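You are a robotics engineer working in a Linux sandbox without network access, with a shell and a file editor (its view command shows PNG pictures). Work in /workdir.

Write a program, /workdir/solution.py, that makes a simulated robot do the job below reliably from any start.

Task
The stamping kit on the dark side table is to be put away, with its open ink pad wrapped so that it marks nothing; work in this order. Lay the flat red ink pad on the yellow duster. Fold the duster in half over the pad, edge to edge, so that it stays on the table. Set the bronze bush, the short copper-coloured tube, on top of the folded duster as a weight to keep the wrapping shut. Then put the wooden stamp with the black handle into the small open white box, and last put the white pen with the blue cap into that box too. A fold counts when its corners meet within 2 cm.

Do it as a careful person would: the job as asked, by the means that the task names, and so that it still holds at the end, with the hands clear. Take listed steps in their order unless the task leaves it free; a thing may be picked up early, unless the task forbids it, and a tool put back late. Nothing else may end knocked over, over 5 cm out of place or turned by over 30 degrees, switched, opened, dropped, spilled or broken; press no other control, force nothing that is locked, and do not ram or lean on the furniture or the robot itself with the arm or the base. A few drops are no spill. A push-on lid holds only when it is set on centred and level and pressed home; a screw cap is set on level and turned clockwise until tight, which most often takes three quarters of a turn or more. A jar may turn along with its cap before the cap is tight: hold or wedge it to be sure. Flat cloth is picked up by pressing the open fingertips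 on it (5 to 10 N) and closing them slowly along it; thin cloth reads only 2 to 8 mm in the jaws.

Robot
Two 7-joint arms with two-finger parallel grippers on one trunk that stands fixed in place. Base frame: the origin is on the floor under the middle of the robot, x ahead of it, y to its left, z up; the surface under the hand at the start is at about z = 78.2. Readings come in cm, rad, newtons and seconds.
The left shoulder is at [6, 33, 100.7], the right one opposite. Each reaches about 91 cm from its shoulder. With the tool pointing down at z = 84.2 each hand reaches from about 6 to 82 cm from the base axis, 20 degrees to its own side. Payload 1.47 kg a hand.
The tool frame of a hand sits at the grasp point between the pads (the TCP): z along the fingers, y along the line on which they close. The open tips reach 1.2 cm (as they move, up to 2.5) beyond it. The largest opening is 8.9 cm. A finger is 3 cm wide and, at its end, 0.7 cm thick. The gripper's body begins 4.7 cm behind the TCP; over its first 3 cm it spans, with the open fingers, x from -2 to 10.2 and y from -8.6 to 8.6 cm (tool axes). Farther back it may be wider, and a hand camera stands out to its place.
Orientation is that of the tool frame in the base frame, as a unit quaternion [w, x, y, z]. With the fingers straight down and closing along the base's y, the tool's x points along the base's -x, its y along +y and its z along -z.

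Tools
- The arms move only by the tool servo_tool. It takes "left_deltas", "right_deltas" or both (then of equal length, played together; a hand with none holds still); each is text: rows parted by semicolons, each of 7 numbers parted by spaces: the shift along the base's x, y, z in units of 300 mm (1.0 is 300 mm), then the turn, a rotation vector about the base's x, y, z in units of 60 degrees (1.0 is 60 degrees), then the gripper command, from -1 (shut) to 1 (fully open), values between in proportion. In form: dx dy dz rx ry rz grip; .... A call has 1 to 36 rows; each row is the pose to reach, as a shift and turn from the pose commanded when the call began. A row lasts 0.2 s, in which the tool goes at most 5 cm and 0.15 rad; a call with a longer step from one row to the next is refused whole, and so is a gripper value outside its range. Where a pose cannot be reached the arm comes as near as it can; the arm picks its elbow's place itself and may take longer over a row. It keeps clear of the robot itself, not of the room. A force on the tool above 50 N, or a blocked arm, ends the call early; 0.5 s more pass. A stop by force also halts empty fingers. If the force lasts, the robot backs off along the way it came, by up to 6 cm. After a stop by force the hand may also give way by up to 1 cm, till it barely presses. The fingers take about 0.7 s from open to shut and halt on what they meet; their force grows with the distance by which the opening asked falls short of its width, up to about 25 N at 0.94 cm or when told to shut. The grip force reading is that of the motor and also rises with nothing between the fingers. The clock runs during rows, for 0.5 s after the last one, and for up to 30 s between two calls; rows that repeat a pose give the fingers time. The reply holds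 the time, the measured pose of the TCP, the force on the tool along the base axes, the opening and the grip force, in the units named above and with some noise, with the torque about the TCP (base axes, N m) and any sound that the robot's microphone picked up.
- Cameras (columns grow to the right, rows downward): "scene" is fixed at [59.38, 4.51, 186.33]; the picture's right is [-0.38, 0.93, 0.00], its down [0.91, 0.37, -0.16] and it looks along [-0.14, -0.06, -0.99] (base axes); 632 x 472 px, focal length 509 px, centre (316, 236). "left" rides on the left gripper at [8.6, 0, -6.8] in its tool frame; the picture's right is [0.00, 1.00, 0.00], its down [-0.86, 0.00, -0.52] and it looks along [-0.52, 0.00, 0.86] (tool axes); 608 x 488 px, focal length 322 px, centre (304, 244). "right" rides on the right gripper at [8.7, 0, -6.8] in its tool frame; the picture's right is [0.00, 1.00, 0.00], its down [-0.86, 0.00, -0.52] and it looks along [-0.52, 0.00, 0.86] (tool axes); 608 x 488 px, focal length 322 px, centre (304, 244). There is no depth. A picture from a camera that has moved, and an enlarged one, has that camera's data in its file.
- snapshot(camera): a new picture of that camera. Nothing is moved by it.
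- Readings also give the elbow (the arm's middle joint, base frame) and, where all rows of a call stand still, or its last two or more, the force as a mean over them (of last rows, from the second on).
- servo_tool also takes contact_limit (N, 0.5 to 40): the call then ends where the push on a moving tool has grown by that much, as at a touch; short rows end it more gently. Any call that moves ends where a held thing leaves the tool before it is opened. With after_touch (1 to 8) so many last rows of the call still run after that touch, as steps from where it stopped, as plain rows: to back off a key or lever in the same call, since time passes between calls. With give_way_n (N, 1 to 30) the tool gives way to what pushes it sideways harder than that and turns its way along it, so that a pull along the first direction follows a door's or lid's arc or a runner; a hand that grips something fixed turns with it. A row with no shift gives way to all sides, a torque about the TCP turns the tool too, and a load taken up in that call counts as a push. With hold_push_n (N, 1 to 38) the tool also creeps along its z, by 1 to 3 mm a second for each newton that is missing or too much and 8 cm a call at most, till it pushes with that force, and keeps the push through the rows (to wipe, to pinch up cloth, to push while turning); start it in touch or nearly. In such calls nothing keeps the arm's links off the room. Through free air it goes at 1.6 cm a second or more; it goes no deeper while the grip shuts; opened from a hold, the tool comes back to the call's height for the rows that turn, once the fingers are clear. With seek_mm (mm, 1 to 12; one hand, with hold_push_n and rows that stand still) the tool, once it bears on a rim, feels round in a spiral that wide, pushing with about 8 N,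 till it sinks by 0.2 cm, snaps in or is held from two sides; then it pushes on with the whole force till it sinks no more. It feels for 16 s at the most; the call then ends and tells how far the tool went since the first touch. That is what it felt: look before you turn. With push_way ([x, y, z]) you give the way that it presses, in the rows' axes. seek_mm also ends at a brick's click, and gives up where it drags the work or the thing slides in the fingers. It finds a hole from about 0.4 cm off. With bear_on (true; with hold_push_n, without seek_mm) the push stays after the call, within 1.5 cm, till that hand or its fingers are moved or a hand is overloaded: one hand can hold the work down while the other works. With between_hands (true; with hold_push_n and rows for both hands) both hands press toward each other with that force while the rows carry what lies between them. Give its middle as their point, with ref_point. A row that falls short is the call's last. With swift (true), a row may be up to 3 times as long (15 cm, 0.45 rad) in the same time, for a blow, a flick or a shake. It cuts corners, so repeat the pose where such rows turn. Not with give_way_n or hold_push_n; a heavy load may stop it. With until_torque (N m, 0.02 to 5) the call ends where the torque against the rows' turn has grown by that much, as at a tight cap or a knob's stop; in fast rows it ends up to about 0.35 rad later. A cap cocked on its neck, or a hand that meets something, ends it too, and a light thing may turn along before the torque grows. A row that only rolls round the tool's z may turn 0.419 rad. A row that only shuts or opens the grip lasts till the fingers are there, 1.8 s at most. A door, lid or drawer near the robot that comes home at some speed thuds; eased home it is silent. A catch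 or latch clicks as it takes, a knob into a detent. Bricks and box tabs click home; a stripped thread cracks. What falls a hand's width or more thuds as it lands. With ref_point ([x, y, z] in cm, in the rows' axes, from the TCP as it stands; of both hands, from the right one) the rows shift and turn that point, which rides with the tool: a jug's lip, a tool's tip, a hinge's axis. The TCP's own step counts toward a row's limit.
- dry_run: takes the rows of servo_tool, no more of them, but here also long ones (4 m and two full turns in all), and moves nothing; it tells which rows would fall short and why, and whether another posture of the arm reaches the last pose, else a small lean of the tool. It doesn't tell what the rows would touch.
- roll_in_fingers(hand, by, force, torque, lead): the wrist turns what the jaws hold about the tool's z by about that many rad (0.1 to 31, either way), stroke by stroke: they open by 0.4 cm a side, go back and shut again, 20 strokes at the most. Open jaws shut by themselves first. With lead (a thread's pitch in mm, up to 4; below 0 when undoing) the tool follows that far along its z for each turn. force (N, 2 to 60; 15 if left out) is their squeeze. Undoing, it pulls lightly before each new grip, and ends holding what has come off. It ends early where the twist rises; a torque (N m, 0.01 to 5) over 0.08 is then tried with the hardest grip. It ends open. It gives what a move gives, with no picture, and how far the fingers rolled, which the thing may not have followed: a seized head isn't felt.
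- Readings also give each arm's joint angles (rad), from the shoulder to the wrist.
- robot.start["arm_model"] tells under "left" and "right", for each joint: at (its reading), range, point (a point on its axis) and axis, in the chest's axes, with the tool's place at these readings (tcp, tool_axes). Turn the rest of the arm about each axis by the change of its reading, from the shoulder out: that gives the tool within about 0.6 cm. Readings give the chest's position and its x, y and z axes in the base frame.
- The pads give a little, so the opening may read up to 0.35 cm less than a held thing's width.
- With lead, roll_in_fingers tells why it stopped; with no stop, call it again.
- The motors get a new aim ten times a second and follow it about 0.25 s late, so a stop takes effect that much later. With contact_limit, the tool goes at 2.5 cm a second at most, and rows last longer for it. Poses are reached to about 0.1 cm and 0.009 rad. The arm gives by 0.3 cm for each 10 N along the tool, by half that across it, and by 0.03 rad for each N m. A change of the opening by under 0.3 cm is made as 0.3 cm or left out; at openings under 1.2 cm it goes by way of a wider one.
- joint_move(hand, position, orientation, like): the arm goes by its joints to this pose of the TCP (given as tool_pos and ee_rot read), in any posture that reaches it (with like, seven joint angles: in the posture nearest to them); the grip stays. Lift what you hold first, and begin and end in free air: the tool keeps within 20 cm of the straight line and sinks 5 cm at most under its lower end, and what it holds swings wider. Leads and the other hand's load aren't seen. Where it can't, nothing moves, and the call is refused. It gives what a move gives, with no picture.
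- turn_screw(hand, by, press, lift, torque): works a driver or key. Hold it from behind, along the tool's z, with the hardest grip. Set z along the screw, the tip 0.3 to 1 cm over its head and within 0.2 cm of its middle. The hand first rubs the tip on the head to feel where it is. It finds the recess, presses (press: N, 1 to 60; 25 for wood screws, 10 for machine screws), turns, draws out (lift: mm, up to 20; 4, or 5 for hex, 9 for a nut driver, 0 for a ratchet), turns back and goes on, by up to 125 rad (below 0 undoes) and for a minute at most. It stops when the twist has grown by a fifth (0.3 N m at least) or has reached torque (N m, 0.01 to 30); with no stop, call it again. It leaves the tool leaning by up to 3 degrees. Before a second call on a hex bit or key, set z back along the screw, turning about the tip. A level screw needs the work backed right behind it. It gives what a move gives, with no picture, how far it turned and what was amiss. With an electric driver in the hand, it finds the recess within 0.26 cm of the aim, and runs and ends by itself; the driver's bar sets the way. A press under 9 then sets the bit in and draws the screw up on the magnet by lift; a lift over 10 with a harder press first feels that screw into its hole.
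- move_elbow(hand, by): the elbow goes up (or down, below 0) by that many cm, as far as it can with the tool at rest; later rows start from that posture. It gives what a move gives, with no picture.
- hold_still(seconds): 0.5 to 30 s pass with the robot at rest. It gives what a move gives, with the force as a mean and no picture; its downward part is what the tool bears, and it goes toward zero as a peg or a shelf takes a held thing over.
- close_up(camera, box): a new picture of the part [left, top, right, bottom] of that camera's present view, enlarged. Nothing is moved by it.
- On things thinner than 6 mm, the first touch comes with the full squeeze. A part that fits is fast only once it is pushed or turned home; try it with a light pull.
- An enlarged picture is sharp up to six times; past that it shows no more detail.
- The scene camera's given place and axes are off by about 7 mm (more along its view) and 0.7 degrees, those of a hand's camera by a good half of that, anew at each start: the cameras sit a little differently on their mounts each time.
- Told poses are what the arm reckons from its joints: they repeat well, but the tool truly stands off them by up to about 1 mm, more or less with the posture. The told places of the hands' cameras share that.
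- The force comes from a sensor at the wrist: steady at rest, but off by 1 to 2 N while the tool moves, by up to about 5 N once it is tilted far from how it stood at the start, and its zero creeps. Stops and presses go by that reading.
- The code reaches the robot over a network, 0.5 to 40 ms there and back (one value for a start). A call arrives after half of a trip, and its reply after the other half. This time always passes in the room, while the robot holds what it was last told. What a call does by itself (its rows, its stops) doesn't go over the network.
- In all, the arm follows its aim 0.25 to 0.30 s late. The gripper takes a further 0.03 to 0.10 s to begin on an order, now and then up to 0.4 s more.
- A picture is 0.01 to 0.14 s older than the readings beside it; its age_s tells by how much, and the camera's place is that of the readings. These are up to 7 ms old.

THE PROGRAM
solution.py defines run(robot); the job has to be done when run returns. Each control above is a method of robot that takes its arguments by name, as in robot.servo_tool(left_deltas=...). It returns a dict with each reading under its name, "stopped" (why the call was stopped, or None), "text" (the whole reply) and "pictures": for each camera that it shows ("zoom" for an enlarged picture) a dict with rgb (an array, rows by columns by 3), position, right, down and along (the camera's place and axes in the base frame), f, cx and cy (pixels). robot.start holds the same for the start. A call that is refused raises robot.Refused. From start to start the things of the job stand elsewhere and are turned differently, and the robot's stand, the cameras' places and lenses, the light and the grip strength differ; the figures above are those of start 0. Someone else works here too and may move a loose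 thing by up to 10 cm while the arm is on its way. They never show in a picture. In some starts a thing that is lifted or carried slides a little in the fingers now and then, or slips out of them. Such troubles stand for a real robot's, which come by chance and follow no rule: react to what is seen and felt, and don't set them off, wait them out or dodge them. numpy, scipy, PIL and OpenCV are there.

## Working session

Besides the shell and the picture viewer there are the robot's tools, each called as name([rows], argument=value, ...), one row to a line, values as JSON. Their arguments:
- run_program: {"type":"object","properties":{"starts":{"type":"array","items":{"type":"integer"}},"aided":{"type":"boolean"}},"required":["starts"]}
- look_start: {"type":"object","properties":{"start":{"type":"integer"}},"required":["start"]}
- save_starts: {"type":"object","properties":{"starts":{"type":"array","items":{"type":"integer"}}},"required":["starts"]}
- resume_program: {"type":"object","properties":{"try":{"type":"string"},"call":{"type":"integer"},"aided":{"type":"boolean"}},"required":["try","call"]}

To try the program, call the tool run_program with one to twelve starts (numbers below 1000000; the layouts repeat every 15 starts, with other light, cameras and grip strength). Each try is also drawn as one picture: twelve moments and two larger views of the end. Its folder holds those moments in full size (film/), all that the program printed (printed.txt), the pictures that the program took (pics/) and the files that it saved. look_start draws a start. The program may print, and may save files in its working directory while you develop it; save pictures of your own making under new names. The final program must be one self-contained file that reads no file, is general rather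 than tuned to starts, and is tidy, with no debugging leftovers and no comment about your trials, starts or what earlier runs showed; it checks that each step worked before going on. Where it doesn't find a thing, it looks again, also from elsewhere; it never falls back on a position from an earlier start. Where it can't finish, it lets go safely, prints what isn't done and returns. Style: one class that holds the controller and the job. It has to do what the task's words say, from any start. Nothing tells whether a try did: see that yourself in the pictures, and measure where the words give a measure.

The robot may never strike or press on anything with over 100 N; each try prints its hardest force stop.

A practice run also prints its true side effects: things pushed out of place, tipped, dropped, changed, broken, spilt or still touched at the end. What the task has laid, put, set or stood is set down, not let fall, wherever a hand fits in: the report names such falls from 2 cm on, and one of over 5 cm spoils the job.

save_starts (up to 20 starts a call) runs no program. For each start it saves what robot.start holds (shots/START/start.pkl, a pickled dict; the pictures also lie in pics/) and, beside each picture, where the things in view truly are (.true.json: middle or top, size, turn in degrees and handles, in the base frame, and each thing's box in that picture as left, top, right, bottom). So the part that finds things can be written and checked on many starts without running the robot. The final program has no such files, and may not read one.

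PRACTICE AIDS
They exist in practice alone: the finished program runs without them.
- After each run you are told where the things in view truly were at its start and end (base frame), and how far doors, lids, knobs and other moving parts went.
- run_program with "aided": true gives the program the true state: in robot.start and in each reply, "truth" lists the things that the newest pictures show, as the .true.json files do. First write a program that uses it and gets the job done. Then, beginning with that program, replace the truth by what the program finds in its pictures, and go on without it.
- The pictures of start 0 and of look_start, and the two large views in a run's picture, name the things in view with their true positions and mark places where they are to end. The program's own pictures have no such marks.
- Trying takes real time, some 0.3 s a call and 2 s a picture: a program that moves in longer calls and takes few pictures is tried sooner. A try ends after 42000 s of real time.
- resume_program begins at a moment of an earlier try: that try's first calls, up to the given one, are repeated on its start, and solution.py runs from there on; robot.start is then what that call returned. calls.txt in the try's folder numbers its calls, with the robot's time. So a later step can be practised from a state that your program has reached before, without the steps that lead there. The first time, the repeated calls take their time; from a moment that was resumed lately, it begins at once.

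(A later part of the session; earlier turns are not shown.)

run_program(starts=[877825,962836,438632,159513,57964,636125,413646,402517,345548,300446,211782,536804])

```text
start 877825: the program ran to its end; ended at 356 s after 153 calls; force stops 0; side effects: none; picture: runs/046_start877825/film.png
truly, at the start (base frame, cm): red ink pad middle [35.5, 11.8, 77.9], turned -101.0 degrees; yellow duster middle [55.5, -18.5, 77.3], its own corners [[67.8, -8.4, 77.3], [46.1, -6.0, 77.4], [43.6, -27.8, 77.3], [65.3, -30.3, 77.4]], 100% lying open; side table top top [52.7, -18.0, 77.3], turned 175.0 degrees; bronze bush middle [41.8, -37.3, 78.8], turned -162.0 degrees; paid stamp middle [31.8, -49.0, 81.2], turned 169.0 degrees; small white box middle [63.5, -47.8, 80.8], turned -2.0 degrees; ballpoint pen middle [36.1, -18.8, 77.7], turned -117.0 degrees; picking list middle [65.8, 6.0, 77.3], its own corners [[55.2, 13.2, 77.3], [55.4, -1.6, 77.3], [76.4, -1.2, 77.3], [76.2, 13.6, 77.3]], 100% lying open
truly, at the end (base frame, cm): red ink pad middle [44.9, -15.3, 78.0], turned 83.0 degrees; yellow duster middle [44.0, -15.7, 77.8], its own corners [[40.1, -4.5, 78.2], [40.9, -3.9, 77.4], [38.6, -25.6, 77.3], [38.7, -24.9, 78.4]], 50% lying open; side table top top [52.7, -18.0, 77.3], turned 175.0 degrees; bronze bush middle [44.5, -15.8, 80.2], turned -50.0 degrees; paid stamp middle [62.0, -42.4, 81.6], turned 175.0 degrees; small white box middle [63.5, -47.8, 80.8], turned -2.0 degrees; ballpoint pen middle [63.8, -47.7, 78.1], turned 59.0 degrees
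truly, parts that move: microwave door turns from 0 (shut) to 100 (open) degrees: 0 at the start, 0 to 0 on the way, 0 at the end
The job is done.

start 962836: the program ran to its end; ended at 321 s after 134 calls; force stops 0; side effects: none; picture: runs/046_start962836/film.png
truly, at the start (base frame, cm): red ink pad middle [37.6, 21.0, 78.9], turned 6.0 degrees; yellow duster middle [59.8, -2.7, 78.3], its own corners [[70.7, 8.8, 78.3], [48.9, 8.4, 78.3], [49.3, -13.6, 78.3], [71.0, -13.2, 78.3]], 100% lying open; side table top top [57.0, -2.6, 78.2], turned -178.0 degrees; bronze bush middle [41.9, -29.4, 79.7], turned -113.0 degrees; paid stamp middle [37.6, -36.2, 82.1], turned -16.0 degrees; small white box middle [62.4, -26.8, 81.7], turned -29.0 degrees; ballpoint pen middle [36.7, -7.2, 78.7], turned 56.0 degrees; picking list middle [66.9, 22.8, 78.3], its own corners [[55.4, 28.6, 78.3], [57.6, 13.9, 78.2], [78.4, 17.0, 78.2], [76.2, 31.7, 78.3]], 100% lying open
truly, at the end (base frame, cm): red ink pad middle [54.9, -2.4, 79.0], turned -90.0 degrees; yellow duster middle [54.0, -2.8, 78.8], its own corners [[49.5, 8.3, 79.3], [49.3, 8.4, 78.3], [49.6, -13.6, 78.3], [49.8, -13.2, 79.3]], 50% lying open; side table top top [57.0, -2.6, 78.2], turned -178.0 degrees; bronze bush middle [54.7, -2.7, 81.2], turned -171.0 degrees; paid stamp middle [66.6, -22.7, 82.5], turned -31.0 degrees; small white box middle [62.5, -26.8, 81.7], turned -29.0 degrees; ballpoint pen middle [61.6, -26.5, 79.1], turned -90.0 degrees
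truly, parts that move: microwave door turns from 0 (shut) to 100 (open) degrees: 0 at the start, 0 to 0 on the way, 0 at the end
Trying to put the pen into the box: stopped in row 10 (right hand): the held thing left the tool; the commanded pose is now the measured one
The job is done.

start 438632: the program ran to its end; ended at 368 s after 132 calls; force stops 0; side effects: none; picture: runs/046_start438632/film.png
truly, at the start (base frame, cm): red ink pad middle [39.0, 12.7, 77.7], turned -99.0 degrees; yellow duster middle [54.1, -12.8, 77.1], its own corners [[66.6, -2.9, 77.2], [44.9, -0.2, 77.2], [42.1, -22.0, 77.2], [63.8, -24.7, 77.2]], 100% lying open; side table top top [51.3, -12.3, 77.1], turned 174.0 degrees; bronze bush middle [31.7, -28.4, 78.6], turned 166.0 degrees; paid stamp middle [43.3, -41.9, 81.0], turned -74.0 degrees; small white box middle [63.0, -39.7, 80.6], turned 100.0 degrees; ballpoint pen middle [31.3, -2.9, 77.5], turned 72.0 degrees; mini oven flex middle [69.7, -54.1, 108.3]; microwave flex middle [69.9, -51.8, 94.1]; picking list middle [64.7, 11.5, 77.1], its own corners [[54.2, 18.8, 77.1], [54.3, 4.0, 77.1], [75.3, 4.2, 77.1], [75.2, 19.0, 77.1]], 100% lying open
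truly, at the end (base frame, cm): red ink pad middle [47.7, -12.0, 77.8], turned -97.0 degrees; yellow duster middle [46.9, -11.9, 77.6], its own corners [[43.9, -0.2, 78.1], [43.9, -0.1, 77.2], [41.1, -21.8, 77.2], [41.2, -21.7, 78.1]], 49% lying open; side table top top [51.3, -12.3, 77.1], turned 174.0 degrees; bronze bush middle [47.5, -12.1, 80.0], turned -171.0 degrees; paid stamp middle [58.7, -36.7, 81.4], turned 13.0 degrees; small white box middle [63.0, -39.7, 80.6], turned 100.0 degrees; ballpoint pen middle [63.2, -39.5, 77.9], turned -149.0 degrees
truly, parts that move: microwave door turns from 0 (shut) to 100 (open) degrees: 0 at the start, 0 to 0 on the way, 0 at the end
The job is done.

start 159513: the program ran to its end; ended at 338 s after 140 calls; force stops 0; side effects: none; picture: runs/046_start159513/film.png
truly, at the start (base frame, cm): red ink pad middle [36.8, 25.0, 78.2], turned -169.0 degrees; yellow duster middle [61.5, -5.1, 77.7], its own corners [[71.7, 7.1, 77.7], [50.0, 5.4, 77.7], [51.6, -16.6, 77.7], [73.3, -14.8, 77.7]], 100% lying open; side table top top [58.7, -5.2, 77.6], turned -174.0 degrees; bronze bush middle [47.2, -29.6, 79.1], turned -77.0 degrees; paid stamp middle [40.7, -17.3, 81.5], turned -124.0 degrees; small white box middle [67.4, -26.5, 81.1], turned 59.0 degrees; ballpoint pen middle [36.8, 4.3, 78.0], turned -169.0 degrees; picking list middle [67.0, 20.8, 77.6], its own corners [[55.2, 25.9, 77.6], [58.3, 11.4, 77.6], [78.8, 15.8, 77.6], [75.7, 30.2, 77.6]], 100% lying open; office light switch middle [74.0, 49.7, 115.2], turned to 50.0 degrees (shut 0.0, open 50.0)
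truly, at the end (base frame, cm): red ink pad middle [54.9, -2.3, 78.3], turned -86.0 degrees; yellow duster middle [54.2, -2.7, 78.1], its own corners [[48.8, 7.9, 78.6], [48.8, 8.3, 77.7], [50.4, -13.6, 77.7], [50.9, -13.5, 78.6]], 50% lying open; side table top top [58.7, -5.2, 77.6], turned -174.0 degrees; bronze bush middle [55.0, -2.4, 80.6], turned 48.0 degrees; paid stamp middle [63.6, -22.4, 81.9], turned -122.0 degrees; small white box middle [67.4, -26.5, 81.1], turned 59.0 degrees; ballpoint pen middle [67.1, -27.0, 78.4], turned 178.0 degrees
truly, parts that move: office light switch turns from 0 (shut) to 50 (open) degrees: 50 at the start, 50 to 50 on the way, 50 at the end; microwave door turns from 0 (shut) to 100 (open) degrees: 0 at the start, 0 to 0 on the way, 0 at the end
Trying to lay the pad on the duster: the pad is no longer where it was
The job is done.

start 57964: the program ran to its end; ended at 343 s after 130 calls; force stops 0; side effects: none; picture: runs/046_start57964/film.png
truly, at the start (base frame, cm): red ink pad middle [36.2, 31.9, 79.1], turned 24.0 degrees; yellow duster middle [60.3, 5.3, 78.5], its own corners [[70.5, 17.6, 78.5], [48.8, 15.7, 78.5], [50.6, -6.2, 78.5], [72.3, -4.3, 78.6]], 100% lying open; side table top top [57.5, 5.3, 78.4], turned -174.0 degrees; bronze bush middle [54.0, -28.6, 79.9], turned 27.0 degrees; paid stamp middle [61.7, -24.0, 82.3], turned 63.0 degrees; small white box middle [73.7, -11.9, 81.9], turned 88.0 degrees; ballpoint pen middle [44.8, 24.4, 78.9], turned 11.0 degrees; picking list middle [65.7, 31.3, 78.5], its own corners [[53.8, 36.3, 78.5], [57.0, 21.8, 78.5], [77.5, 26.3, 78.5], [74.3, 40.8, 78.5]], 100% lying open
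truly, at the end (base frame, cm): red ink pad middle [49.2, 7.6, 79.2], turned 95.0 degrees; yellow duster middle [48.3, 7.3, 79.0], its own corners [[42.6, 17.9, 79.4], [43.1, 18.3, 78.5], [44.7, -3.6, 78.5], [45.0, -3.4, 79.5]], 50% lying open; side table top top [57.5, 5.3, 78.4], turned -174.0 degrees; bronze bush middle [48.8, 7.6, 81.4], turned 121.0 degrees; paid stamp middle [69.9, -15.0, 82.7], turned 179.0 degrees; small white box middle [73.7, -11.9, 81.9], turned 88.0 degrees; ballpoint pen middle [74.1, -11.6, 79.3], turned 149.0 degrees
truly, parts that move: microwave door turns from 0 (shut) to 100 (open) degrees: 0 at the start, 0 to 0 on the way, 0 at the end
The job is done.

start 636125: the program ran to its end; ended at 337 s after 130 calls; force stops 0; side effects: none; picture: runs/046_start636125/film.png
truly, at the start (base frame, cm): red ink pad middle [46.1, 16.7, 78.5], turned 7.0 degrees; yellow duster middle [57.1, -7.3, 77.9], its own corners [[68.4, 4.0, 77.9], [46.6, 4.1, 77.9], [46.3, -17.9, 77.9], [68.1, -18.1, 77.9]], 100% lying open; side table top top [54.3, -7.1, 77.8], turned -179.0 degrees; bronze bush middle [42.4, -40.3, 79.3], turned -120.0 degrees; paid stamp middle [39.2, -28.6, 81.7], turned -136.0 degrees; small white box middle [62.4, -38.8, 81.3], turned -49.0 degrees; ballpoint pen middle [34.7, -10.2, 78.3], turned 64.0 degrees; picking list middle [64.9, 18.0, 77.8], its own corners [[53.6, 24.1, 77.9], [55.4, 9.4, 77.8], [76.2, 12.0, 77.8], [74.4, 26.7, 77.8]], 100% lying open; mini oven flex middle [77.3, -46.6, 109.0]; microwave flex middle [77.3, -44.3, 94.9]
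truly, at the end (base frame, cm): red ink pad middle [50.8, -6.9, 78.6], turned 89.0 degrees; yellow duster middle [49.8, -7.1, 78.3], its own corners [[45.8, 4.3, 78.8], [45.5, 4.2, 77.9], [45.1, -17.7, 77.9], [45.1, -17.2, 78.9]], 49% lying open; side table top top [54.3, -7.1, 77.8], turned -179.0 degrees; bronze bush middle [50.5, -7.1, 80.8], turned 171.0 degrees; paid stamp middle [57.3, -38.7, 82.1], turned -139.0 degrees; small white box middle [62.4, -38.8, 81.3], turned -49.0 degrees; ballpoint pen middle [62.6, -39.2, 78.7], turned 70.0 degrees
truly, parts that move: microwave door turns from 0 (shut) to 100 (open) degrees: 0 at the start, 0 to 0 on the way, 0 at the end
The job is done.

start 413646: the program ran to its end; ended at 310 s after 130 calls; force stops 0; side effects: none; picture: runs/046_start413646/film.png
truly, at the start (base frame, cm): red ink pad middle [37.9, 25.4, 77.7], turned -16.0 degrees; yellow duster middle [60.7, -5.9, 77.1], its own corners [[71.4, 5.8, 77.1], [49.6, 5.0, 77.1], [50.3, -17.0, 77.1], [72.1, -16.2, 77.2]], 100% lying open; side table top top [57.9, -5.9, 77.0], turned -177.0 degrees; bronze bush middle [38.0, -21.7, 78.5], turned 84.0 degrees; paid stamp middle [43.4, -29.6, 80.9], turned 89.0 degrees; small white box middle [59.1, -36.6, 80.5], turned 152.0 degrees; ballpoint pen middle [41.1, -13.7, 77.5], turned -26.0 degrees; picking list middle [67.4, 19.7, 77.1], its own corners [[55.8, 25.3, 77.1], [58.2, 10.7, 77.1], [78.9, 14.1, 77.1], [76.5, 28.7, 77.1]], 100% lying open
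truly, at the end (base frame, cm): red ink pad middle [54.1, -2.8, 77.8], turned 92.0 degrees; yellow duster middle [53.5, -3.1, 77.6], its own corners [[48.7, 7.8, 78.1], [48.7, 8.0, 77.2], [49.2, -13.9, 77.1], [49.5, -13.6, 78.0]], 49% lying open; side table top top [57.9, -5.9, 77.0], turned -177.0 degrees; bronze bush middle [54.2, -3.0, 80.0], turned -6.0 degrees; paid stamp middle [59.9, -31.1, 81.3], turned -28.0 degrees; small white box middle [59.1, -36.6, 80.5], turned 152.0 degrees; ballpoint pen middle [59.5, -36.6, 77.9], turned 35.0 degrees
truly, parts that move: microwave door turns from 0 (shut) to 100 (open) degrees: 0 at the start, 0 to 0 on the way, 0 at the end
The job is done.

start 402517: the program ran to its end; ended at 279 s after 120 calls; force stops 0; side effects: none; picture: runs/046_start402517/film.png
truly, at the start (base frame, cm): red ink pad middle [33.6, 13.5, 78.1], turned -34.0 degrees; yellow duster middle [56.2, -3.4, 77.5], its own corners [[66.8, 8.5, 77.5], [45.0, 7.5, 77.5], [45.9, -14.5, 77.5], [67.7, -13.5, 77.5]], 100% lying open; side table top top [53.3, -3.3, 77.4], turned -176.0 degrees; bronze bush middle [37.6, -23.0, 78.9], turned 47.0 degrees; paid stamp middle [44.7, -37.4, 81.3], turned -170.0 degrees; small white box middle [67.4, -28.1, 80.9], turned 35.0 degrees; ballpoint pen middle [34.0, -13.6, 77.9], turned 27.0 degrees; picking list middle [62.6, 22.4, 77.4], its own corners [[51.0, 27.8, 77.5], [53.5, 13.3, 77.4], [74.2, 16.9, 77.4], [71.6, 31.5, 77.4]], 100% lying open
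truly, at the end (base frame, cm): red ink pad middle [51.3, -3.3, 78.2], turned 93.0 degrees; yellow duster middle [50.4, -3.6, 77.9], its own corners [[45.5, 7.3, 78.4], [45.5, 7.5, 77.5], [46.3, -14.4, 77.5], [46.5, -14.1, 78.4]], 50% lying open; side table top top [53.3, -3.3, 77.4], turned -176.0 degrees; bronze bush middle [51.2, -3.6, 80.4], turned 78.0 degrees; paid stamp middle [65.7, -22.6, 81.7], turned -146.0 degrees; small white box middle [67.4, -28.1, 80.9], turned 35.0 degrees; ballpoint pen middle [66.9, -28.5, 78.3], turned 155.0 degrees
truly, parts that move: microwave door turns from 0 (shut) to 100 (open) degrees: 0 at the start, 0 to 0 on the way, 0 at the end
The job is done.

start 345548: the program ran to its end; ended at 462 s after 182 calls; force stops 0; side effects: none; picture: runs/046_start345548/film.png
truly, at the start (base frame, cm): red ink pad middle [46.2, 24.5, 77.7], turned 176.0 degrees; yellow duster middle [69.8, -1.3, 77.1], its own corners [[81.3, 9.7, 77.1], [59.6, 10.4, 77.1], [58.7, -11.6, 77.1], [80.5, -12.3, 77.1]], 100% lying open; side table top top [67.0, -1.1, 77.0], turned 180.0 degrees; bronze bush middle [53.8, 4.5, 78.5], turned 86.0 degrees; paid stamp middle [67.6, -17.9, 80.9], turned -2.0 degrees; small white box middle [66.3, -33.7, 80.5], turned -49.0 degrees; ballpoint pen middle [61.2, 20.2, 77.5], turned 123.0 degrees
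truly, at the end (base frame, cm): yellow duster middle [53.6, -0.4, 77.5], its own corners [[49.5, 10.9, 78.0], [49.6, 11.0, 77.1], [48.6, -10.9, 77.1], [48.7, -10.5, 78.1]], 50% lying open; side table top top [67.0, -1.1, 77.0], turned 180.0 degrees; bronze bush middle [54.1, -0.3, 80.0], turned 142.0 degrees; paid stamp middle [69.3, -28.6, 81.3], turned 130.0 degrees; small white box middle [66.3, -33.7, 80.5], turned -49.0 degrees; ballpoint pen middle [66.6, -33.9, 77.9], turned 14.0 degrees
truly, parts that move: microwave door turns from 0 (shut) to 100 (open) degrees: 0 at the start, 0 to 0 on the way, 0 at the end
Trying to put the pen into the box: the pen is no longer where it was
The job is done.

start 300446: the program ran to its end; ended at 326 s after 140 calls; force stops 0; side effects: none; picture: runs/046_start300446/film.png
truly, at the start (base frame, cm): red ink pad middle [35.4, 23.6, 78.4], turned 27.0 degrees; yellow duster middle [56.7, -6.0, 77.9], its own corners [[68.1, 5.2, 77.9], [46.3, 5.5, 77.9], [45.8, -16.5, 77.9], [67.6, -16.9, 77.9]], 100% lying open; side table top top [53.9, -5.8, 77.8], turned -180.0 degrees; bronze bush middle [42.1, -15.1, 79.3], turned 171.0 degrees; paid stamp middle [38.4, -31.8, 81.7], turned -92.0 degrees; small white box middle [66.1, -32.0, 81.3], turned 82.0 degrees; ballpoint pen middle [36.7, 1.7, 78.2], turned -22.0 degrees; picking list middle [64.7, 19.3, 77.8], its own corners [[53.5, 25.4, 77.8], [55.1, 10.7, 77.8], [76.0, 13.1, 77.8], [74.3, 27.8, 77.8]], 100% lying open
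truly, at the end (base frame, cm): red ink pad middle [52.0, -5.8, 78.5], turned 90.0 degrees; yellow duster middle [51.1, -5.9, 78.3], its own corners [[46.9, 5.3, 78.8], [46.7, 5.5, 77.9], [46.2, -16.5, 77.9], [46.7, -16.2, 78.7]], 50% lying open; side table top top [53.9, -5.8, 77.8], turned -180.0 degrees; bronze bush middle [51.6, -6.0, 80.8], turned 137.0 degrees; paid stamp middle [60.8, -33.1, 82.1], turned -99.0 degrees; small white box middle [66.1, -32.0, 81.3], turned 82.0 degrees; ballpoint pen middle [66.2, -31.6, 78.6], turned -37.0 degrees
truly, parts that move: microwave door turns from 0 (shut) to 100 (open) degrees: 0 at the start, 0 to 0 on the way, 0 at the end
The job is done.

start 211782: the program ran to its end; ended at 312 s after 120 calls; force stops 0; side effects: none; picture: runs/046_start211782/film.png
truly, at the start (base frame, cm): red ink pad middle [42.0, 22.2, 77.9], turned -151.0 degrees; yellow duster middle [56.2, -0.3, 77.4], its own corners [[66.3, 12.1, 77.4], [44.6, 10.0, 77.4], [46.5, -11.9, 77.4], [68.2, -9.9, 77.4]], 100% lying open; side table top top [53.4, -0.4, 77.3], turned -173.0 degrees; bronze bush middle [36.7, -13.4, 78.8], turned 173.0 degrees; paid stamp middle [39.2, -32.6, 81.2], turned -172.0 degrees; small white box middle [71.4, -27.2, 80.8], turned -27.0 degrees; ballpoint pen middle [43.0, -15.3, 77.7], turned 106.0 degrees; picking list middle [61.4, 25.7, 77.3], its own corners [[49.5, 30.6, 77.3], [52.8, 16.2, 77.3], [73.2, 20.8, 77.3], [70.0, 35.2, 77.3]], 100% lying open; office light switch middle [68.0, 54.7, 114.9], turned to 50.0 degrees (shut 0.0, open 50.0)
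truly, at the end (base frame, cm): red ink pad middle [51.1, -0.7, 78.0], turned 95.0 degrees; yellow duster middle [50.4, -0.9, 77.8], its own corners [[44.9, 9.7, 78.3], [45.0, 10.0, 77.4], [46.8, -11.8, 77.4], [47.1, -11.5, 78.2]], 50% lying open; side table top top [53.4, -0.4, 77.3], turned -173.0 degrees; bronze bush middle [50.9, -0.6, 80.3], turned 147.0 degrees; paid stamp middle [70.2, -22.2, 81.6], turned -118.0 degrees; small white box middle [71.4, -27.2, 80.8], turned -27.0 degrees; ballpoint pen middle [71.9, -27.4, 78.1], turned 34.0 degrees; office light switch middle [68.0, 54.7, 114.9], turned to 50.0 degrees (shut 0.0, open 50.0)
truly, parts that move: office light switch turns from 0 (shut) to 50 (open) degrees: 50 at the start, 50 to 50 on the way, 50 at the end; microwave door turns from 0 (shut) to 100 (open) degrees: 0 at the start, 0 to 0 on the way, 0 at the end
The job is done.

start 536804: the program ran to its end; ended at 312 s after 129 calls; force stops 0; side effects: none; picture: runs/046_start536804/film.png
truly, at the start (base frame, cm): red ink pad middle [30.3, 24.5, 78.7], turned -120.0 degrees; yellow duster middle [55.2, -1.2, 78.1], its own corners [[65.6, 10.9, 78.1], [43.8, 9.5, 78.2], [45.2, -12.5, 78.1], [66.9, -11.1, 78.2]], 100% lying open; side table top top [52.4, -1.2, 78.0], turned -175.0 degrees; bronze bush middle [32.5, -11.2, 79.5], turned 105.0 degrees; paid stamp middle [40.0, -21.8, 81.9], turned -3.0 degrees; small white box middle [56.9, -30.0, 81.5], turned -9.0 degrees; ballpoint pen middle [38.0, 6.0, 78.5], turned -81.0 degrees
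truly, at the end (base frame, cm): red ink pad middle [50.1, -1.4, 78.8], turned 93.0 degrees; yellow duster middle [49.4, -1.6, 78.6], its own corners [[43.9, 9.2, 79.0], [44.3, 9.4, 78.1], [45.6, -12.4, 78.1], [45.7, -12.2, 79.1]], 50% lying open; side table top top [52.4, -1.2, 78.0], turned -175.0 degrees; bronze bush middle [49.8, -1.7, 81.0], turned -161.0 degrees; paid stamp middle [55.9, -24.3, 82.3], turned -12.0 degrees; small white box middle [56.9, -30.0, 81.5], turned -9.0 degrees; ballpoint pen middle [57.7, -30.6, 78.9], turned -129.0 degrees
truly, parts that move: microwave door turns from 0 (shut) to 100 (open) degrees: 0 at the start, 0 to 0 on the way, 0 at the end
Trying to lay the pad on the duster: the pad is no longer where it was
The job is done.
```

```bash
cd /workdir && cp -r src src_046 && cat > dev/ends.py <<'E'
import cv2,glob,sys,numpy as np
ims=[]
for r in sorted(glob.glob(f'runs/{sys.argv[1]}_*')):
    im=cv2.resize(cv2.imread(sorted(glob.glob(r+'/pics/*_zoom.png'))[-1]),(420,314),interpolation=cv2.INTER_AREA)
    im=(255*(im/255.)**.75).astype('u1'); cv2.putText(im,r.split('start')[1],(4,16),0,.55,(0,255,0),2); ims.append(im)
cv2.imwrite('/tmp/ends.png',np.vstack([np.hstack(ims[i:i+4]) for i in range(0,12,4)]))
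E
python3 dev/ends.py 046
```

```text
(no output)
```

View /tmp/ends.png

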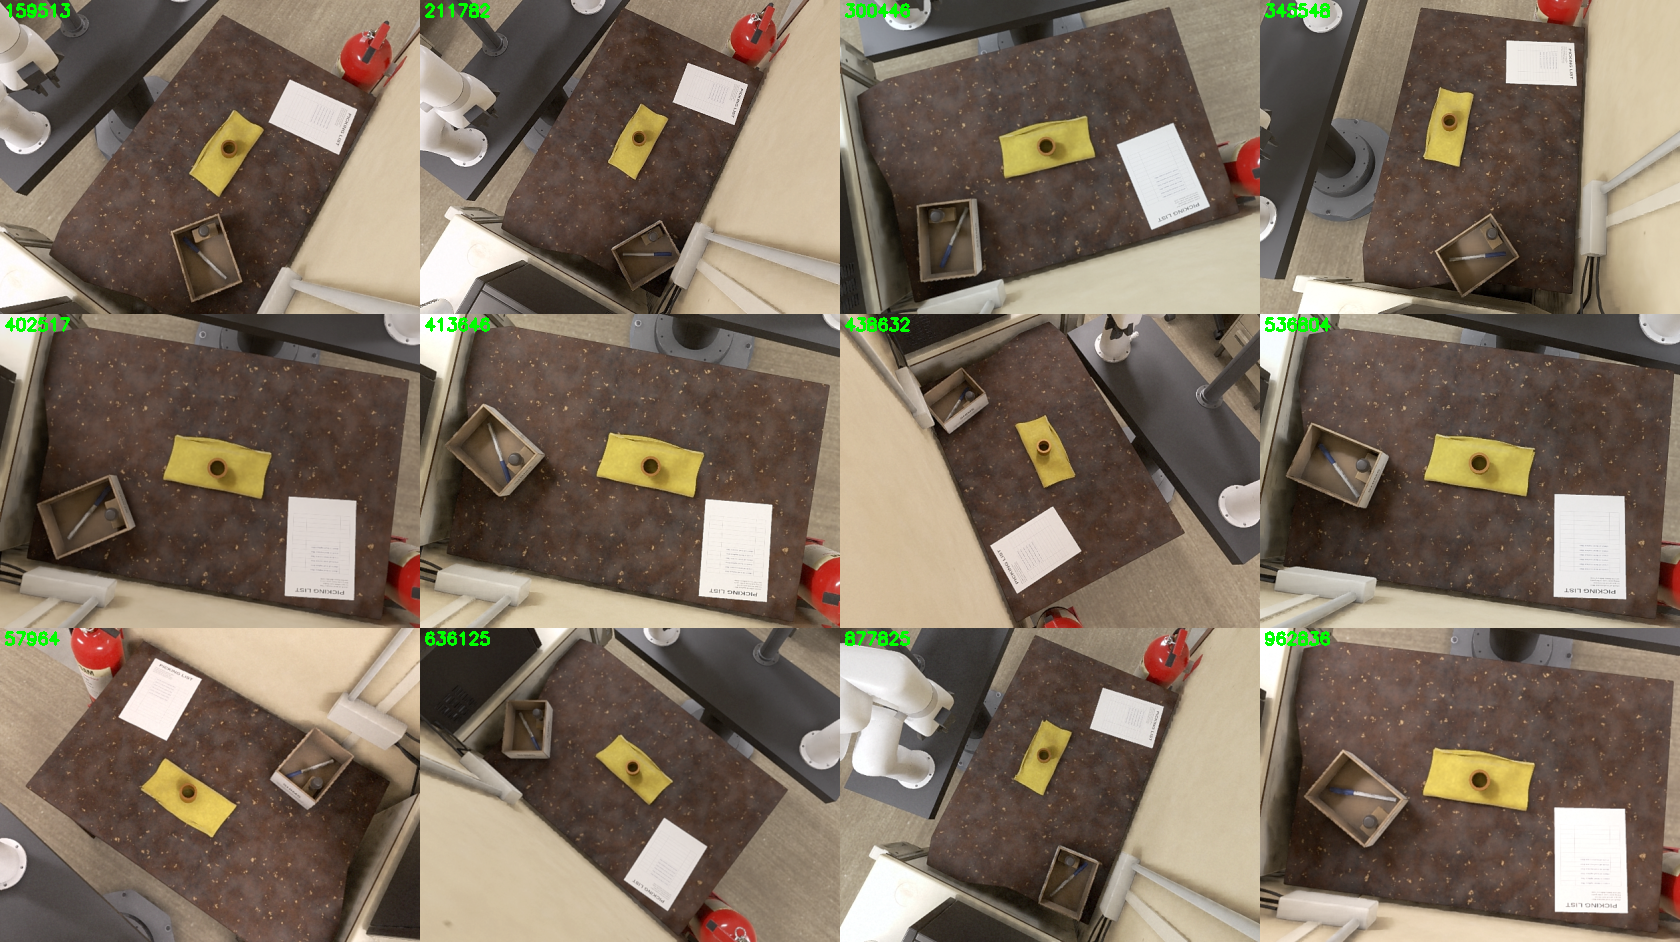

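run_program(starts=[515265,53529,829873,491215,184717,183184,594062,780203,690526,498350,147866,56511])

```text
start 515265: the program ran to its end; ended at 310 s after 133 calls; force stops 0; side effects: none; picture: runs/047_start515265/film.png
truly, at the start (base frame, cm): red ink pad middle [41.1, 20.6, 79.2], turned -96.0 degrees; yellow duster middle [50.9, -5.2, 78.6], its own corners [[62.2, 6.0, 78.7], [40.4, 6.3, 78.7], [40.1, -15.7, 78.7], [61.9, -16.0, 78.7]], 100% lying open; side table top top [48.1, -5.0, 78.6], turned -179.0 degrees; bronze bush middle [29.1, -38.4, 80.1], turned -84.0 degrees; paid stamp middle [38.9, -37.4, 82.5], turned 82.0 degrees; small white box middle [53.4, -29.1, 82.1], turned 66.0 degrees; ballpoint pen middle [36.9, -8.8, 79.0], turned -99.0 degrees; mini oven flex middle [71.0, -44.5, 109.8]; microwave flex middle [70.9, -42.2, 95.6]; picking list middle [58.8, 20.1, 78.6], its own corners [[47.5, 26.3, 78.6], [49.3, 11.6, 78.6], [70.1, 14.0, 78.6], [68.4, 28.7, 78.6]], 100% lying open
truly, at the end (base frame, cm): red ink pad middle [46.0, -4.9, 79.3], turned -92.0 degrees; yellow duster middle [45.2, -5.1, 79.1], its own corners [[40.7, 6.1, 79.6], [40.9, 6.2, 78.7], [40.4, -15.7, 78.7], [40.7, -15.4, 79.6]], 50% lying open; side table top top [48.1, -5.0, 78.6], turned -179.0 degrees; bronze bush middle [45.5, -5.0, 81.5], turned -144.0 degrees; paid stamp middle [49.5, -25.3, 82.9], turned 59.0 degrees; small white box middle [53.4, -29.1, 82.1], turned 66.0 degrees; ballpoint pen middle [53.3, -30.0, 79.4], turned 5.0 degrees
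truly, parts that move: microwave door turns from 0 (shut) to 100 (open) degrees: 0 at the start, 0 to 0 on the way, 0 at the end
Trying to lay the pad on the duster: stopped in row 8 (left hand): the held thing left the tool; the commanded pose is now the measured one
The job is done.

start 53529: the program ran to its end; ended at 281 s after 118 calls; force stops 0; side effects: none; picture: runs/047_start53529/film.png
truly, at the start (base frame, cm): red ink pad middle [28.5, 19.7, 79.2], turned -86.0 degrees; yellow duster middle [52.4, -3.8, 78.7], its own corners [[62.9, 8.2, 78.7], [41.2, 7.0, 78.7], [42.3, -15.0, 78.7], [64.1, -13.8, 78.7]], 100% lying open; side table top top [49.6, -3.8, 78.6], turned -175.0 degrees; bronze bush middle [36.7, -16.7, 80.1], turned 164.0 degrees; paid stamp middle [33.1, -37.7, 82.5], turned -35.0 degrees; small white box middle [52.6, -27.1, 82.1], turned 70.0 degrees; ballpoint pen middle [28.9, 3.4, 79.0], turned 35.0 degrees; picking list middle [58.6, 22.0, 78.6], its own corners [[46.9, 27.3, 78.6], [49.6, 12.8, 78.6], [70.2, 16.7, 78.6], [67.5, 31.2, 78.6]], 100% lying open
truly, at the end (base frame, cm): red ink pad middle [47.4, -3.8, 79.3], turned -87.0 degrees; yellow duster middle [46.6, -4.2, 79.1], its own corners [[41.1, 6.6, 79.5], [41.6, 6.8, 78.7], [42.7, -15.0, 78.7], [42.8, -14.9, 79.6]], 50% lying open; side table top top [49.6, -3.8, 78.6], turned -175.0 degrees; bronze bush middle [47.0, -4.1, 81.6], turned 139.0 degrees; paid stamp middle [48.4, -23.8, 82.9], turned -111.0 degrees; small white box middle [52.6, -27.1, 82.1], turned 70.0 degrees; ballpoint pen middle [52.4, -28.0, 79.4], turned 9.0 degrees
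truly, parts that move: microwave door turns from 0 (shut) to 100 (open) degrees: 0 at the start, 0 to 0 on the way, 0 at the end
The job is done.

start 829873: the program ran to its end; ended at 321 s after 121 calls; force stops 0; side effects: none; picture: runs/047_start829873/film.png
truly, at the start (base frame, cm): red ink pad middle [36.0, 23.8, 79.4], turned -164.0 degrees; yellow duster middle [56.0, -3.6, 78.8], its own corners [[66.3, 8.6, 78.8], [44.5, 6.9, 78.8], [46.2, -15.1, 78.8], [67.9, -13.4, 78.8]], 100% lying open; side table top top [53.2, -3.7, 78.7], turned -174.0 degrees; bronze bush middle [54.8, -32.8, 80.2], turned 44.0 degrees; paid stamp middle [37.4, -15.8, 82.6], turned -81.0 degrees; small white box middle [69.5, -28.1, 82.2], turned 131.0 degrees; ballpoint pen middle [32.5, -0.2, 79.2], turned -91.0 degrees; office light switch middle [68.7, 51.2, 116.3], turned to 50.0 degrees (shut 0.0, open 50.0); picking list middle [61.6, 22.3, 78.7], its own corners [[49.8, 27.4, 78.8], [52.9, 12.9, 78.7], [73.4, 17.2, 78.7], [70.4, 31.7, 78.7]], 100% lying open
truly, at the end (base frame, cm): red ink pad middle [51.3, -3.9, 79.5], turned -87.0 degrees; yellow duster middle [50.4, -4.1, 79.2], its own corners [[45.2, 6.6, 79.7], [45.2, 6.9, 78.8], [46.7, -15.0, 78.8], [46.9, -14.7, 79.7]], 50% lying open; side table top top [53.2, -3.7, 78.7], turned -174.0 degrees; bronze bush middle [51.1, -3.8, 81.7], turned -160.0 degrees; paid stamp middle [64.5, -30.0, 83.0], turned -46.0 degrees; small white box middle [69.5, -28.1, 82.2], turned 131.0 degrees; ballpoint pen middle [70.6, -29.2, 79.6], turned 61.0 degrees; office light switch middle [68.7, 51.2, 116.3], turned to 50.0 degrees (shut 0.0, open 50.0)
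truly, parts that move: office light switch turns from 0 (shut) to 50 (open) degrees: 50 at the start, 50 to 50 on the way, 50 at the end; microwave door turns from 0 (shut) to 100 (open) degrees: 0 at the start, 0 to 0 on the way, 0 at the end
The job is done.

start 491215: the program ran to its end; ended at 381 s after 152 calls; force stops 0; side effects: none; picture: runs/047_start491215/film.png
truly, at the start (base frame, cm): red ink pad middle [51.7, 25.5, 78.9], turned -101.0 degrees; yellow duster middle [71.7, -4.8, 78.3], its own corners [[84.1, 5.3, 78.3], [62.4, 7.7, 78.4], [59.8, -14.2, 78.3], [81.5, -16.6, 78.4]], 100% lying open; side table top top [68.9, -4.3, 78.2], turned 175.0 degrees; bronze bush middle [58.0, -23.7, 79.7], turned -162.0 degrees; paid stamp middle [48.1, -35.4, 82.1], turned 169.0 degrees; small white box middle [79.8, -34.2, 81.7], turned -2.0 degrees; ballpoint pen middle [52.4, -5.1, 78.7], turned -117.0 degrees
truly, at the end (base frame, cm): red ink pad middle [53.9, 2.3, 79.0], turned -97.0 degrees; yellow duster middle [53.0, 2.0, 78.8], its own corners [[49.6, 13.5, 79.2], [49.9, 13.8, 78.4], [47.3, -8.0, 78.3], [47.6, -7.8, 79.2]], 49% lying open; side table top top [68.9, -4.3, 78.2], turned 175.0 degrees; bronze bush middle [53.4, 1.8, 81.2], turned 131.0 degrees; paid stamp middle [82.0, -28.8, 82.5], turned 178.0 degrees; small white box middle [79.8, -34.2, 81.7], turned -2.0 degrees; ballpoint pen middle [80.0, -34.3, 79.1], turned -58.0 degrees
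truly, parts that move: microwave door turns from 0 (shut) to 100 (open) degrees: 0 at the start, 0 to 0 on the way, 0 at the end
The job is done.

start 184717: the program ran to its end; ended at 326 s after 144 calls; force stops 0; side effects: none; picture: runs/047_start184717/film.png
truly, at the start (base frame, cm): red ink pad middle [38.3, 18.9, 77.7], turned -34.0 degrees; yellow duster middle [60.8, 2.0, 77.1], its own corners [[71.4, 13.8, 77.1], [49.7, 12.8, 77.1], [50.6, -9.1, 77.1], [72.3, -8.2, 77.1]], 100% lying open; side table top top [58.0, 2.0, 77.0], turned -176.0 degrees; bronze bush middle [42.2, -17.6, 78.5], turned 47.0 degrees; paid stamp middle [49.3, -32.1, 80.9], turned -170.0 degrees; small white box middle [72.0, -22.8, 80.5], turned 35.0 degrees; ballpoint pen middle [38.6, -8.2, 77.5], turned 27.0 degrees
truly, at the end (base frame, cm): red ink pad middle [54.3, 2.1, 77.8], turned 92.0 degrees; yellow duster middle [53.5, 1.7, 77.6], its own corners [[48.4, 12.5, 78.0], [48.7, 12.8, 77.1], [49.5, -9.1, 77.1], [49.6, -8.9, 78.0]], 49% lying open; side table top top [58.0, 2.0, 77.0], turned -176.0 degrees; bronze bush middle [54.1, 1.8, 80.0], turned 108.0 degrees; paid stamp middle [70.4, -17.3, 81.3], turned -148.0 degrees; small white box middle [72.1, -22.8, 80.5], turned 35.0 degrees; ballpoint pen middle [71.5, -23.2, 77.9], turned 155.0 degrees
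truly, parts that move: microwave door turns from 0 (shut) to 100 (open) degrees: 0 at the start, 0 to 0 on the way, 0 at the end
Trying to lay the pad on the duster: stopped in row 10 (left hand): the held thing left the tool; the commanded pose is now the measured one
The job is done.

start 183184: the program ran to its end; ended at 341 s after 130 calls; force stops 0; side effects: none; picture: runs/047_start183184/film.png
truly, at the start (base frame, cm): red ink pad middle [36.2, 32.0, 78.5], turned 24.0 degrees; yellow duster middle [60.3, 5.4, 78.0], its own corners [[70.5, 17.7, 78.0], [48.7, 15.8, 78.0], [50.6, -6.2, 78.0], [72.3, -4.3, 78.0]], 100% lying open; side table top top [57.5, 5.3, 77.9], turned -174.0 degrees; bronze bush middle [54.0, -28.5, 79.4], turned 27.0 degrees; paid stamp middle [61.7, -23.9, 81.8], turned 63.0 degrees; small white box middle [73.7, -11.9, 81.4], turned 88.0 degrees; ballpoint pen middle [44.8, 24.4, 78.3], turned 11.0 degrees; picking list middle [65.7, 31.3, 77.9], its own corners [[53.8, 36.3, 77.9], [57.0, 21.9, 77.9], [77.5, 26.4, 77.9], [74.3, 40.8, 77.9]], 100% lying open
truly, at the end (base frame, cm): red ink pad middle [50.9, 6.2, 78.6], turned 94.0 degrees; yellow duster middle [50.1, 6.0, 78.4], its own corners [[44.7, 16.6, 78.9], [44.7, 17.0, 78.0], [46.3, -4.9, 78.0], [46.7, -4.7, 78.8]], 49% lying open; side table top top [57.5, 5.3, 77.9], turned -174.0 degrees; bronze bush middle [50.8, 6.3, 80.9], turned -60.0 degrees; paid stamp middle [69.8, -15.3, 82.2], turned -1.0 degrees; small white box middle [73.7, -11.9, 81.4], turned 88.0 degrees; ballpoint pen middle [73.7, -12.2, 78.7], turned 149.0 degrees
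truly, parts that move: microwave door turns from 0 (shut) to 100 (open) degrees: 0 at the start, 0 to 0 on the way, 0 at the end
The job is done.

start 594062: the program ran to its end; ended at 450 s after 174 calls; force stops 0; side effects: none; picture: runs/047_start594062/film.png
truly, at the start (base frame, cm): red ink pad middle [39.0, 12.7, 78.8], turned -99.0 degrees; yellow duster middle [54.1, -12.8, 78.3], its own corners [[66.6, -2.9, 78.3], [44.9, -0.2, 78.3], [42.1, -22.0, 78.3], [63.8, -24.7, 78.3]], 100% lying open; side table top top [51.3, -12.3, 78.2], turned 174.0 degrees; bronze bush middle [31.7, -28.4, 79.7], turned 166.0 degrees; paid stamp middle [43.3, -41.9, 82.1], turned -74.0 degrees; small white box middle [63.0, -39.7, 81.7], turned 100.0 degrees; ballpoint pen middle [31.3, -2.9, 78.6], turned 72.0 degrees; mini oven flex middle [69.7, -54.1, 109.4]; microwave flex middle [69.9, -51.8, 95.3]
truly, at the end (base frame, cm): red ink pad middle [47.9, -11.6, 78.9], turned -96.0 degrees; yellow duster middle [46.8, -11.9, 78.7], its own corners [[44.0, -0.3, 79.2], [43.9, -0.1, 78.3], [40.9, -21.9, 78.3], [41.2, -21.6, 79.2]], 49% lying open; side table top top [51.3, -12.3, 78.2], turned 174.0 degrees; bronze bush middle [47.4, -11.8, 81.2], turned 158.0 degrees; paid stamp middle [58.6, -36.9, 82.5], turned 13.0 degrees; small white box middle [63.0, -39.7, 81.7], turned 100.0 degrees; ballpoint pen middle [63.0, -39.1, 79.0], turned -141.0 degrees
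truly, parts that move: microwave door turns from 0 (shut) to 100 (open) degrees: 0 at the start, 0 to 0 on the way, 0 at the end
Trying to put the pen into the box: stopped in row 7 (right hand): the held thing left the tool; the commanded pose is now the measured one
Trying to put the pen into the box: stopped in row 26 (right hand): the held thing left the tool; the commanded pose is now the measured one
Trying to put the pen into the box: stopped in row 3 (right hand): the held thing left the tool; the commanded pose is now the measured one
The job is done.

start 780203: the program ran to its end; ended at 325 s after 120 calls; force stops 0; side effects: none; picture: runs/047_start780203/film.png
truly, at the start (base frame, cm): red ink pad middle [31.2, 19.6, 79.5], turned 176.0 degrees; yellow duster middle [54.8, -6.2, 79.0], its own corners [[66.3, 4.8, 79.0], [44.5, 5.5, 79.0], [43.7, -16.5, 79.0], [65.5, -17.2, 79.0]], 100% lying open; side table top top [52.0, -5.9, 78.9], turned 180.0 degrees; bronze bush middle [38.7, -0.4, 80.4], turned 86.0 degrees; paid stamp middle [52.5, -22.7, 82.8], turned -2.0 degrees; small white box middle [51.3, -38.5, 82.4], turned -49.0 degrees; ballpoint pen middle [46.2, 15.3, 79.3], turned 123.0 degrees
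truly, at the end (base frame, cm): red ink pad middle [49.9, -5.3, 79.6], turned 87.0 degrees; yellow duster middle [49.0, -5.9, 79.4], its own corners [[45.0, 5.4, 79.9], [45.0, 5.5, 79.0], [44.0, -16.4, 79.0], [44.2, -16.1, 80.0]], 50% lying open; side table top top [52.0, -5.9, 78.9], turned 180.0 degrees; bronze bush middle [49.7, -5.7, 81.9], turned 83.0 degrees; paid stamp middle [54.2, -33.6, 83.2], turned -52.0 degrees; small white box middle [51.3, -38.5, 82.4], turned -49.0 degrees; ballpoint pen middle [51.5, -38.9, 79.7], turned 13.0 degrees
truly, parts that move: microwave door turns from 0 (shut) to 100 (open) degrees: 0 at the start, 0 to 0 on the way, 0 at the end
The job is done.

start 690526: the program ran to its end; ended at 317 s after 130 calls; force stops 0; side effects: none; picture: runs/047_start690526/film.png
truly, at the start (base frame, cm): red ink pad middle [37.6, 21.0, 78.8], turned 6.0 degrees; yellow duster middle [59.8, -2.7, 78.2], its own corners [[70.7, 8.8, 78.2], [48.9, 8.4, 78.2], [49.3, -13.6, 78.2], [71.0, -13.2, 78.2]], 100% lying open; side table top top [57.0, -2.6, 78.1], turned -178.0 degrees; bronze bush middle [41.9, -29.4, 79.6], turned -113.0 degrees; paid stamp middle [37.6, -36.2, 82.0], turned -16.0 degrees; small white box middle [62.4, -26.8, 81.6], turned -29.0 degrees; ballpoint pen middle [36.7, -7.2, 78.6], turned 56.0 degrees
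truly, at the end (base frame, cm): red ink pad middle [54.8, -2.4, 78.9], turned 91.0 degrees; yellow duster middle [54.0, -2.9, 78.6], its own corners [[49.1, 8.1, 79.0], [49.4, 8.4, 78.2], [49.6, -13.6, 78.2], [49.7, -13.3, 79.2]], 50% lying open; side table top top [57.0, -2.6, 78.1], turned -178.0 degrees; bronze bush middle [54.6, -2.5, 81.1], turned -169.0 degrees; paid stamp middle [66.5, -23.3, 82.4], turned 149.0 degrees; small white box middle [62.4, -26.8, 81.6], turned -29.0 degrees; ballpoint pen middle [61.8, -26.6, 79.0], turned 92.0 degrees
truly, parts that move: microwave door turns from 0 (shut) to 100 (open) degrees: 0 at the start, 0 to 0 on the way, 0 at the end
Trying to lay the pad on the duster: the pad is no longer where it was
The job is done.

start 498350: the program ran to its end; ended at 347 s after 131 calls; force stops 0; side effects: none; picture: runs/047_start498350/film.png
truly, at the start (base frame, cm): red ink pad middle [46.1, 16.7, 78.6], turned 7.0 degrees; yellow duster middle [57.1, -7.3, 78.1], its own corners [[68.4, 4.0, 78.1], [46.6, 4.1, 78.1], [46.3, -17.9, 78.1], [68.1, -18.1, 78.1]], 100% lying open; side table top top [54.3, -7.1, 78.0], turned -179.0 degrees; bronze bush middle [42.4, -40.3, 79.5], turned -120.0 degrees; paid stamp middle [39.2, -28.6, 81.9], turned -136.0 degrees; small white box middle [62.4, -38.8, 81.5], turned -49.0 degrees; ballpoint pen middle [34.7, -10.2, 78.4], turned 64.0 degrees; picking list middle [64.9, 18.0, 78.0], its own corners [[53.6, 24.1, 78.0], [55.4, 9.4, 78.0], [76.2, 12.0, 78.0], [74.4, 26.7, 78.0]], 100% lying open
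truly, at the end (base frame, cm): red ink pad middle [52.3, -7.0, 78.7], turned 88.0 degrees; yellow duster middle [51.4, -7.3, 78.5], its own corners [[47.1, 3.8, 79.0], [47.1, 4.1, 78.1], [46.7, -17.8, 78.1], [47.1, -17.6, 79.0]], 50% lying open; side table top top [54.3, -7.1, 78.0], turned -179.0 degrees; bronze bush middle [52.1, -7.5, 81.0], turned 174.0 degrees; paid stamp middle [56.9, -39.0, 82.3], turned -140.0 degrees; small white box middle [62.4, -38.8, 81.5], turned -49.0 degrees; ballpoint pen middle [62.6, -39.2, 78.8], turned 70.0 degrees
truly, parts that move: microwave door turns from 0 (shut) to 100 (open) degrees: 0 at the start, 0 to 0 on the way, 0 at the end
Trying to lay the pad on the duster: stopped in row 8 (left hand): the held thing left the tool; the commanded pose is now the measured one
The job is done.

start 147866: the program ran to its end; ended at 407 s after 167 calls; force stops 0; side effects: none; picture: runs/047_start147866/film.png
truly, at the start (base frame, cm): red ink pad middle [35.4, 23.6, 79.5], turned 27.0 degrees; yellow duster middle [56.7, -6.0, 78.9], its own corners [[68.1, 5.2, 78.9], [46.3, 5.5, 79.0], [45.8, -16.5, 78.9], [67.6, -16.9, 79.0]], 100% lying open; side table top top [53.9, -5.8, 78.9], turned -180.0 degrees; bronze bush middle [42.1, -15.1, 80.4], turned 171.0 degrees; paid stamp middle [38.4, -31.8, 82.8], turned -92.0 degrees; small white box middle [66.1, -32.0, 82.4], turned 82.0 degrees; ballpoint pen middle [36.7, 1.7, 79.3], turned -22.0 degrees
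truly, at the end (base frame, cm): red ink pad middle [50.4, -5.7, 79.6], turned -90.0 degrees; yellow duster middle [49.5, -5.9, 79.4], its own corners [[45.3, 5.4, 79.8], [45.3, 5.5, 79.0], [44.8, -16.5, 78.9], [44.8, -16.1, 80.0]], 49% lying open; side table top top [53.9, -5.8, 78.9], turned -180.0 degrees; bronze bush middle [50.2, -6.2, 81.8], turned 18.0 degrees; paid stamp middle [60.9, -33.2, 83.2], turned -99.0 degrees; small white box middle [66.1, -32.0, 82.4], turned 82.0 degrees; ballpoint pen middle [66.5, -31.3, 79.7], turned 144.0 degrees
truly, parts that move: microwave door turns from 0 (shut) to 100 (open) degrees: 0 at the start, 0 to 0 on the way, 0 at the end
The job is done.

start 56511: the program ran to its end; ended at 338 s after 129 calls; force stops 0; side effects: none; picture: runs/047_start56511/film.png
truly, at the start (base frame, cm): red ink pad middle [37.9, 25.4, 77.8], turned -16.0 degrees; yellow duster middle [60.7, -5.9, 77.2], its own corners [[71.4, 5.8, 77.2], [49.6, 5.0, 77.2], [50.3, -17.0, 77.2], [72.1, -16.2, 77.2]], 100% lying open; side table top top [57.9, -5.9, 77.1], turned -177.0 degrees; bronze bush middle [38.0, -21.7, 78.6], turned 84.0 degrees; paid stamp middle [43.4, -29.6, 81.0], turned 89.0 degrees; small white box middle [59.1, -36.6, 80.6], turned 152.0 degrees; ballpoint pen middle [41.1, -13.7, 77.6], turned -26.0 degrees; picking list middle [67.4, 19.7, 77.1], its own corners [[55.8, 25.3, 77.2], [58.2, 10.7, 77.1], [78.9, 14.1, 77.1], [76.5, 28.7, 77.1]], 100% lying open; mini oven flex middle [82.5, -44.3, 108.3]
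truly, at the end (base frame, cm): red ink pad middle [54.2, -3.1, 77.9], turned 92.0 degrees; yellow duster middle [53.2, -3.2, 77.6], its own corners [[48.3, 7.6, 78.1], [48.4, 8.0, 77.2], [48.9, -14.0, 77.2], [49.3, -13.8, 78.1]], 49% lying open; side table top top [57.9, -5.9, 77.1], turned -177.0 degrees; bronze bush middle [53.7, -3.4, 80.1], turned -69.0 degrees; paid stamp middle [59.4, -31.0, 81.4], turned -25.0 degrees; small white box middle [59.1, -36.6, 80.6], turned 152.0 degrees; ballpoint pen middle [59.7, -37.1, 78.0], turned 34.0 degrees; microwave flex middle [82.4, -42.0, 94.2]; mini oven flex middle [82.5, -44.3, 108.3]; microwave door middle [47.8, -69.4, 99.5], turned to 0.0 degrees (shut 0.0, open 100.0)
truly, parts that move: microwave door turns from 0 (shut) to 100 (open) degrees: 0 at the start, 0 to 0 on the way, 0 at the end
The job is done.
```

```bash
cd /workdir && python3 dev/ends.py 047; cmp solution.py runs/047_start56511/solution.py && cmp solution.py runs/046_start57964/solution.py && echo same; grep -nE "open\(|truth|pickle|Dev|imwrite" solution.py; grep -l "left the tool" runs/04[67]_*/printed.txt | wc -l; cat runs/04[67]_*/printed.txt | sed 's/stopped in row [0-9]* //' | cut -c1-90 | sort | uniq -c; ls runs/047_start147866/pics/*.png | sed 's/.*\///; s/.png//' | tr '\n' ' '
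```

```text
same
5
     24 The job is done.
      3 Trying to lay the pad on the duster: (left hand): the held thing left the tool; the comman
      3 Trying to lay the pad on the duster: the pad is no longer where it was
      4 Trying to put the pen into the box: (right hand): the held thing left the tool; the comman
      1 Trying to put the pen into the box: the pen is no longer where it was
000_left 000_right 000_scene 002_left 003_right 006_left 007_right 009_scene 020_zoom 024_right 028_right 030_zoom 034_zoom 045_zoom 049_left 053_left 055_zoom 059_zoom 069_zoom 083_zoom 086_left 090_left 092_zoom 096_zoom 105_zoom 109_left 110_right 117_left 118_right 131_zoom 134_right 137_right 140_zoom 143_zoom 154_zoom 158_right 161_right 163_zoom 167_zoom 168_right 177_zoom 180_right 184_right 186_zoom 189_zoom 190_right 199_zoom 
```

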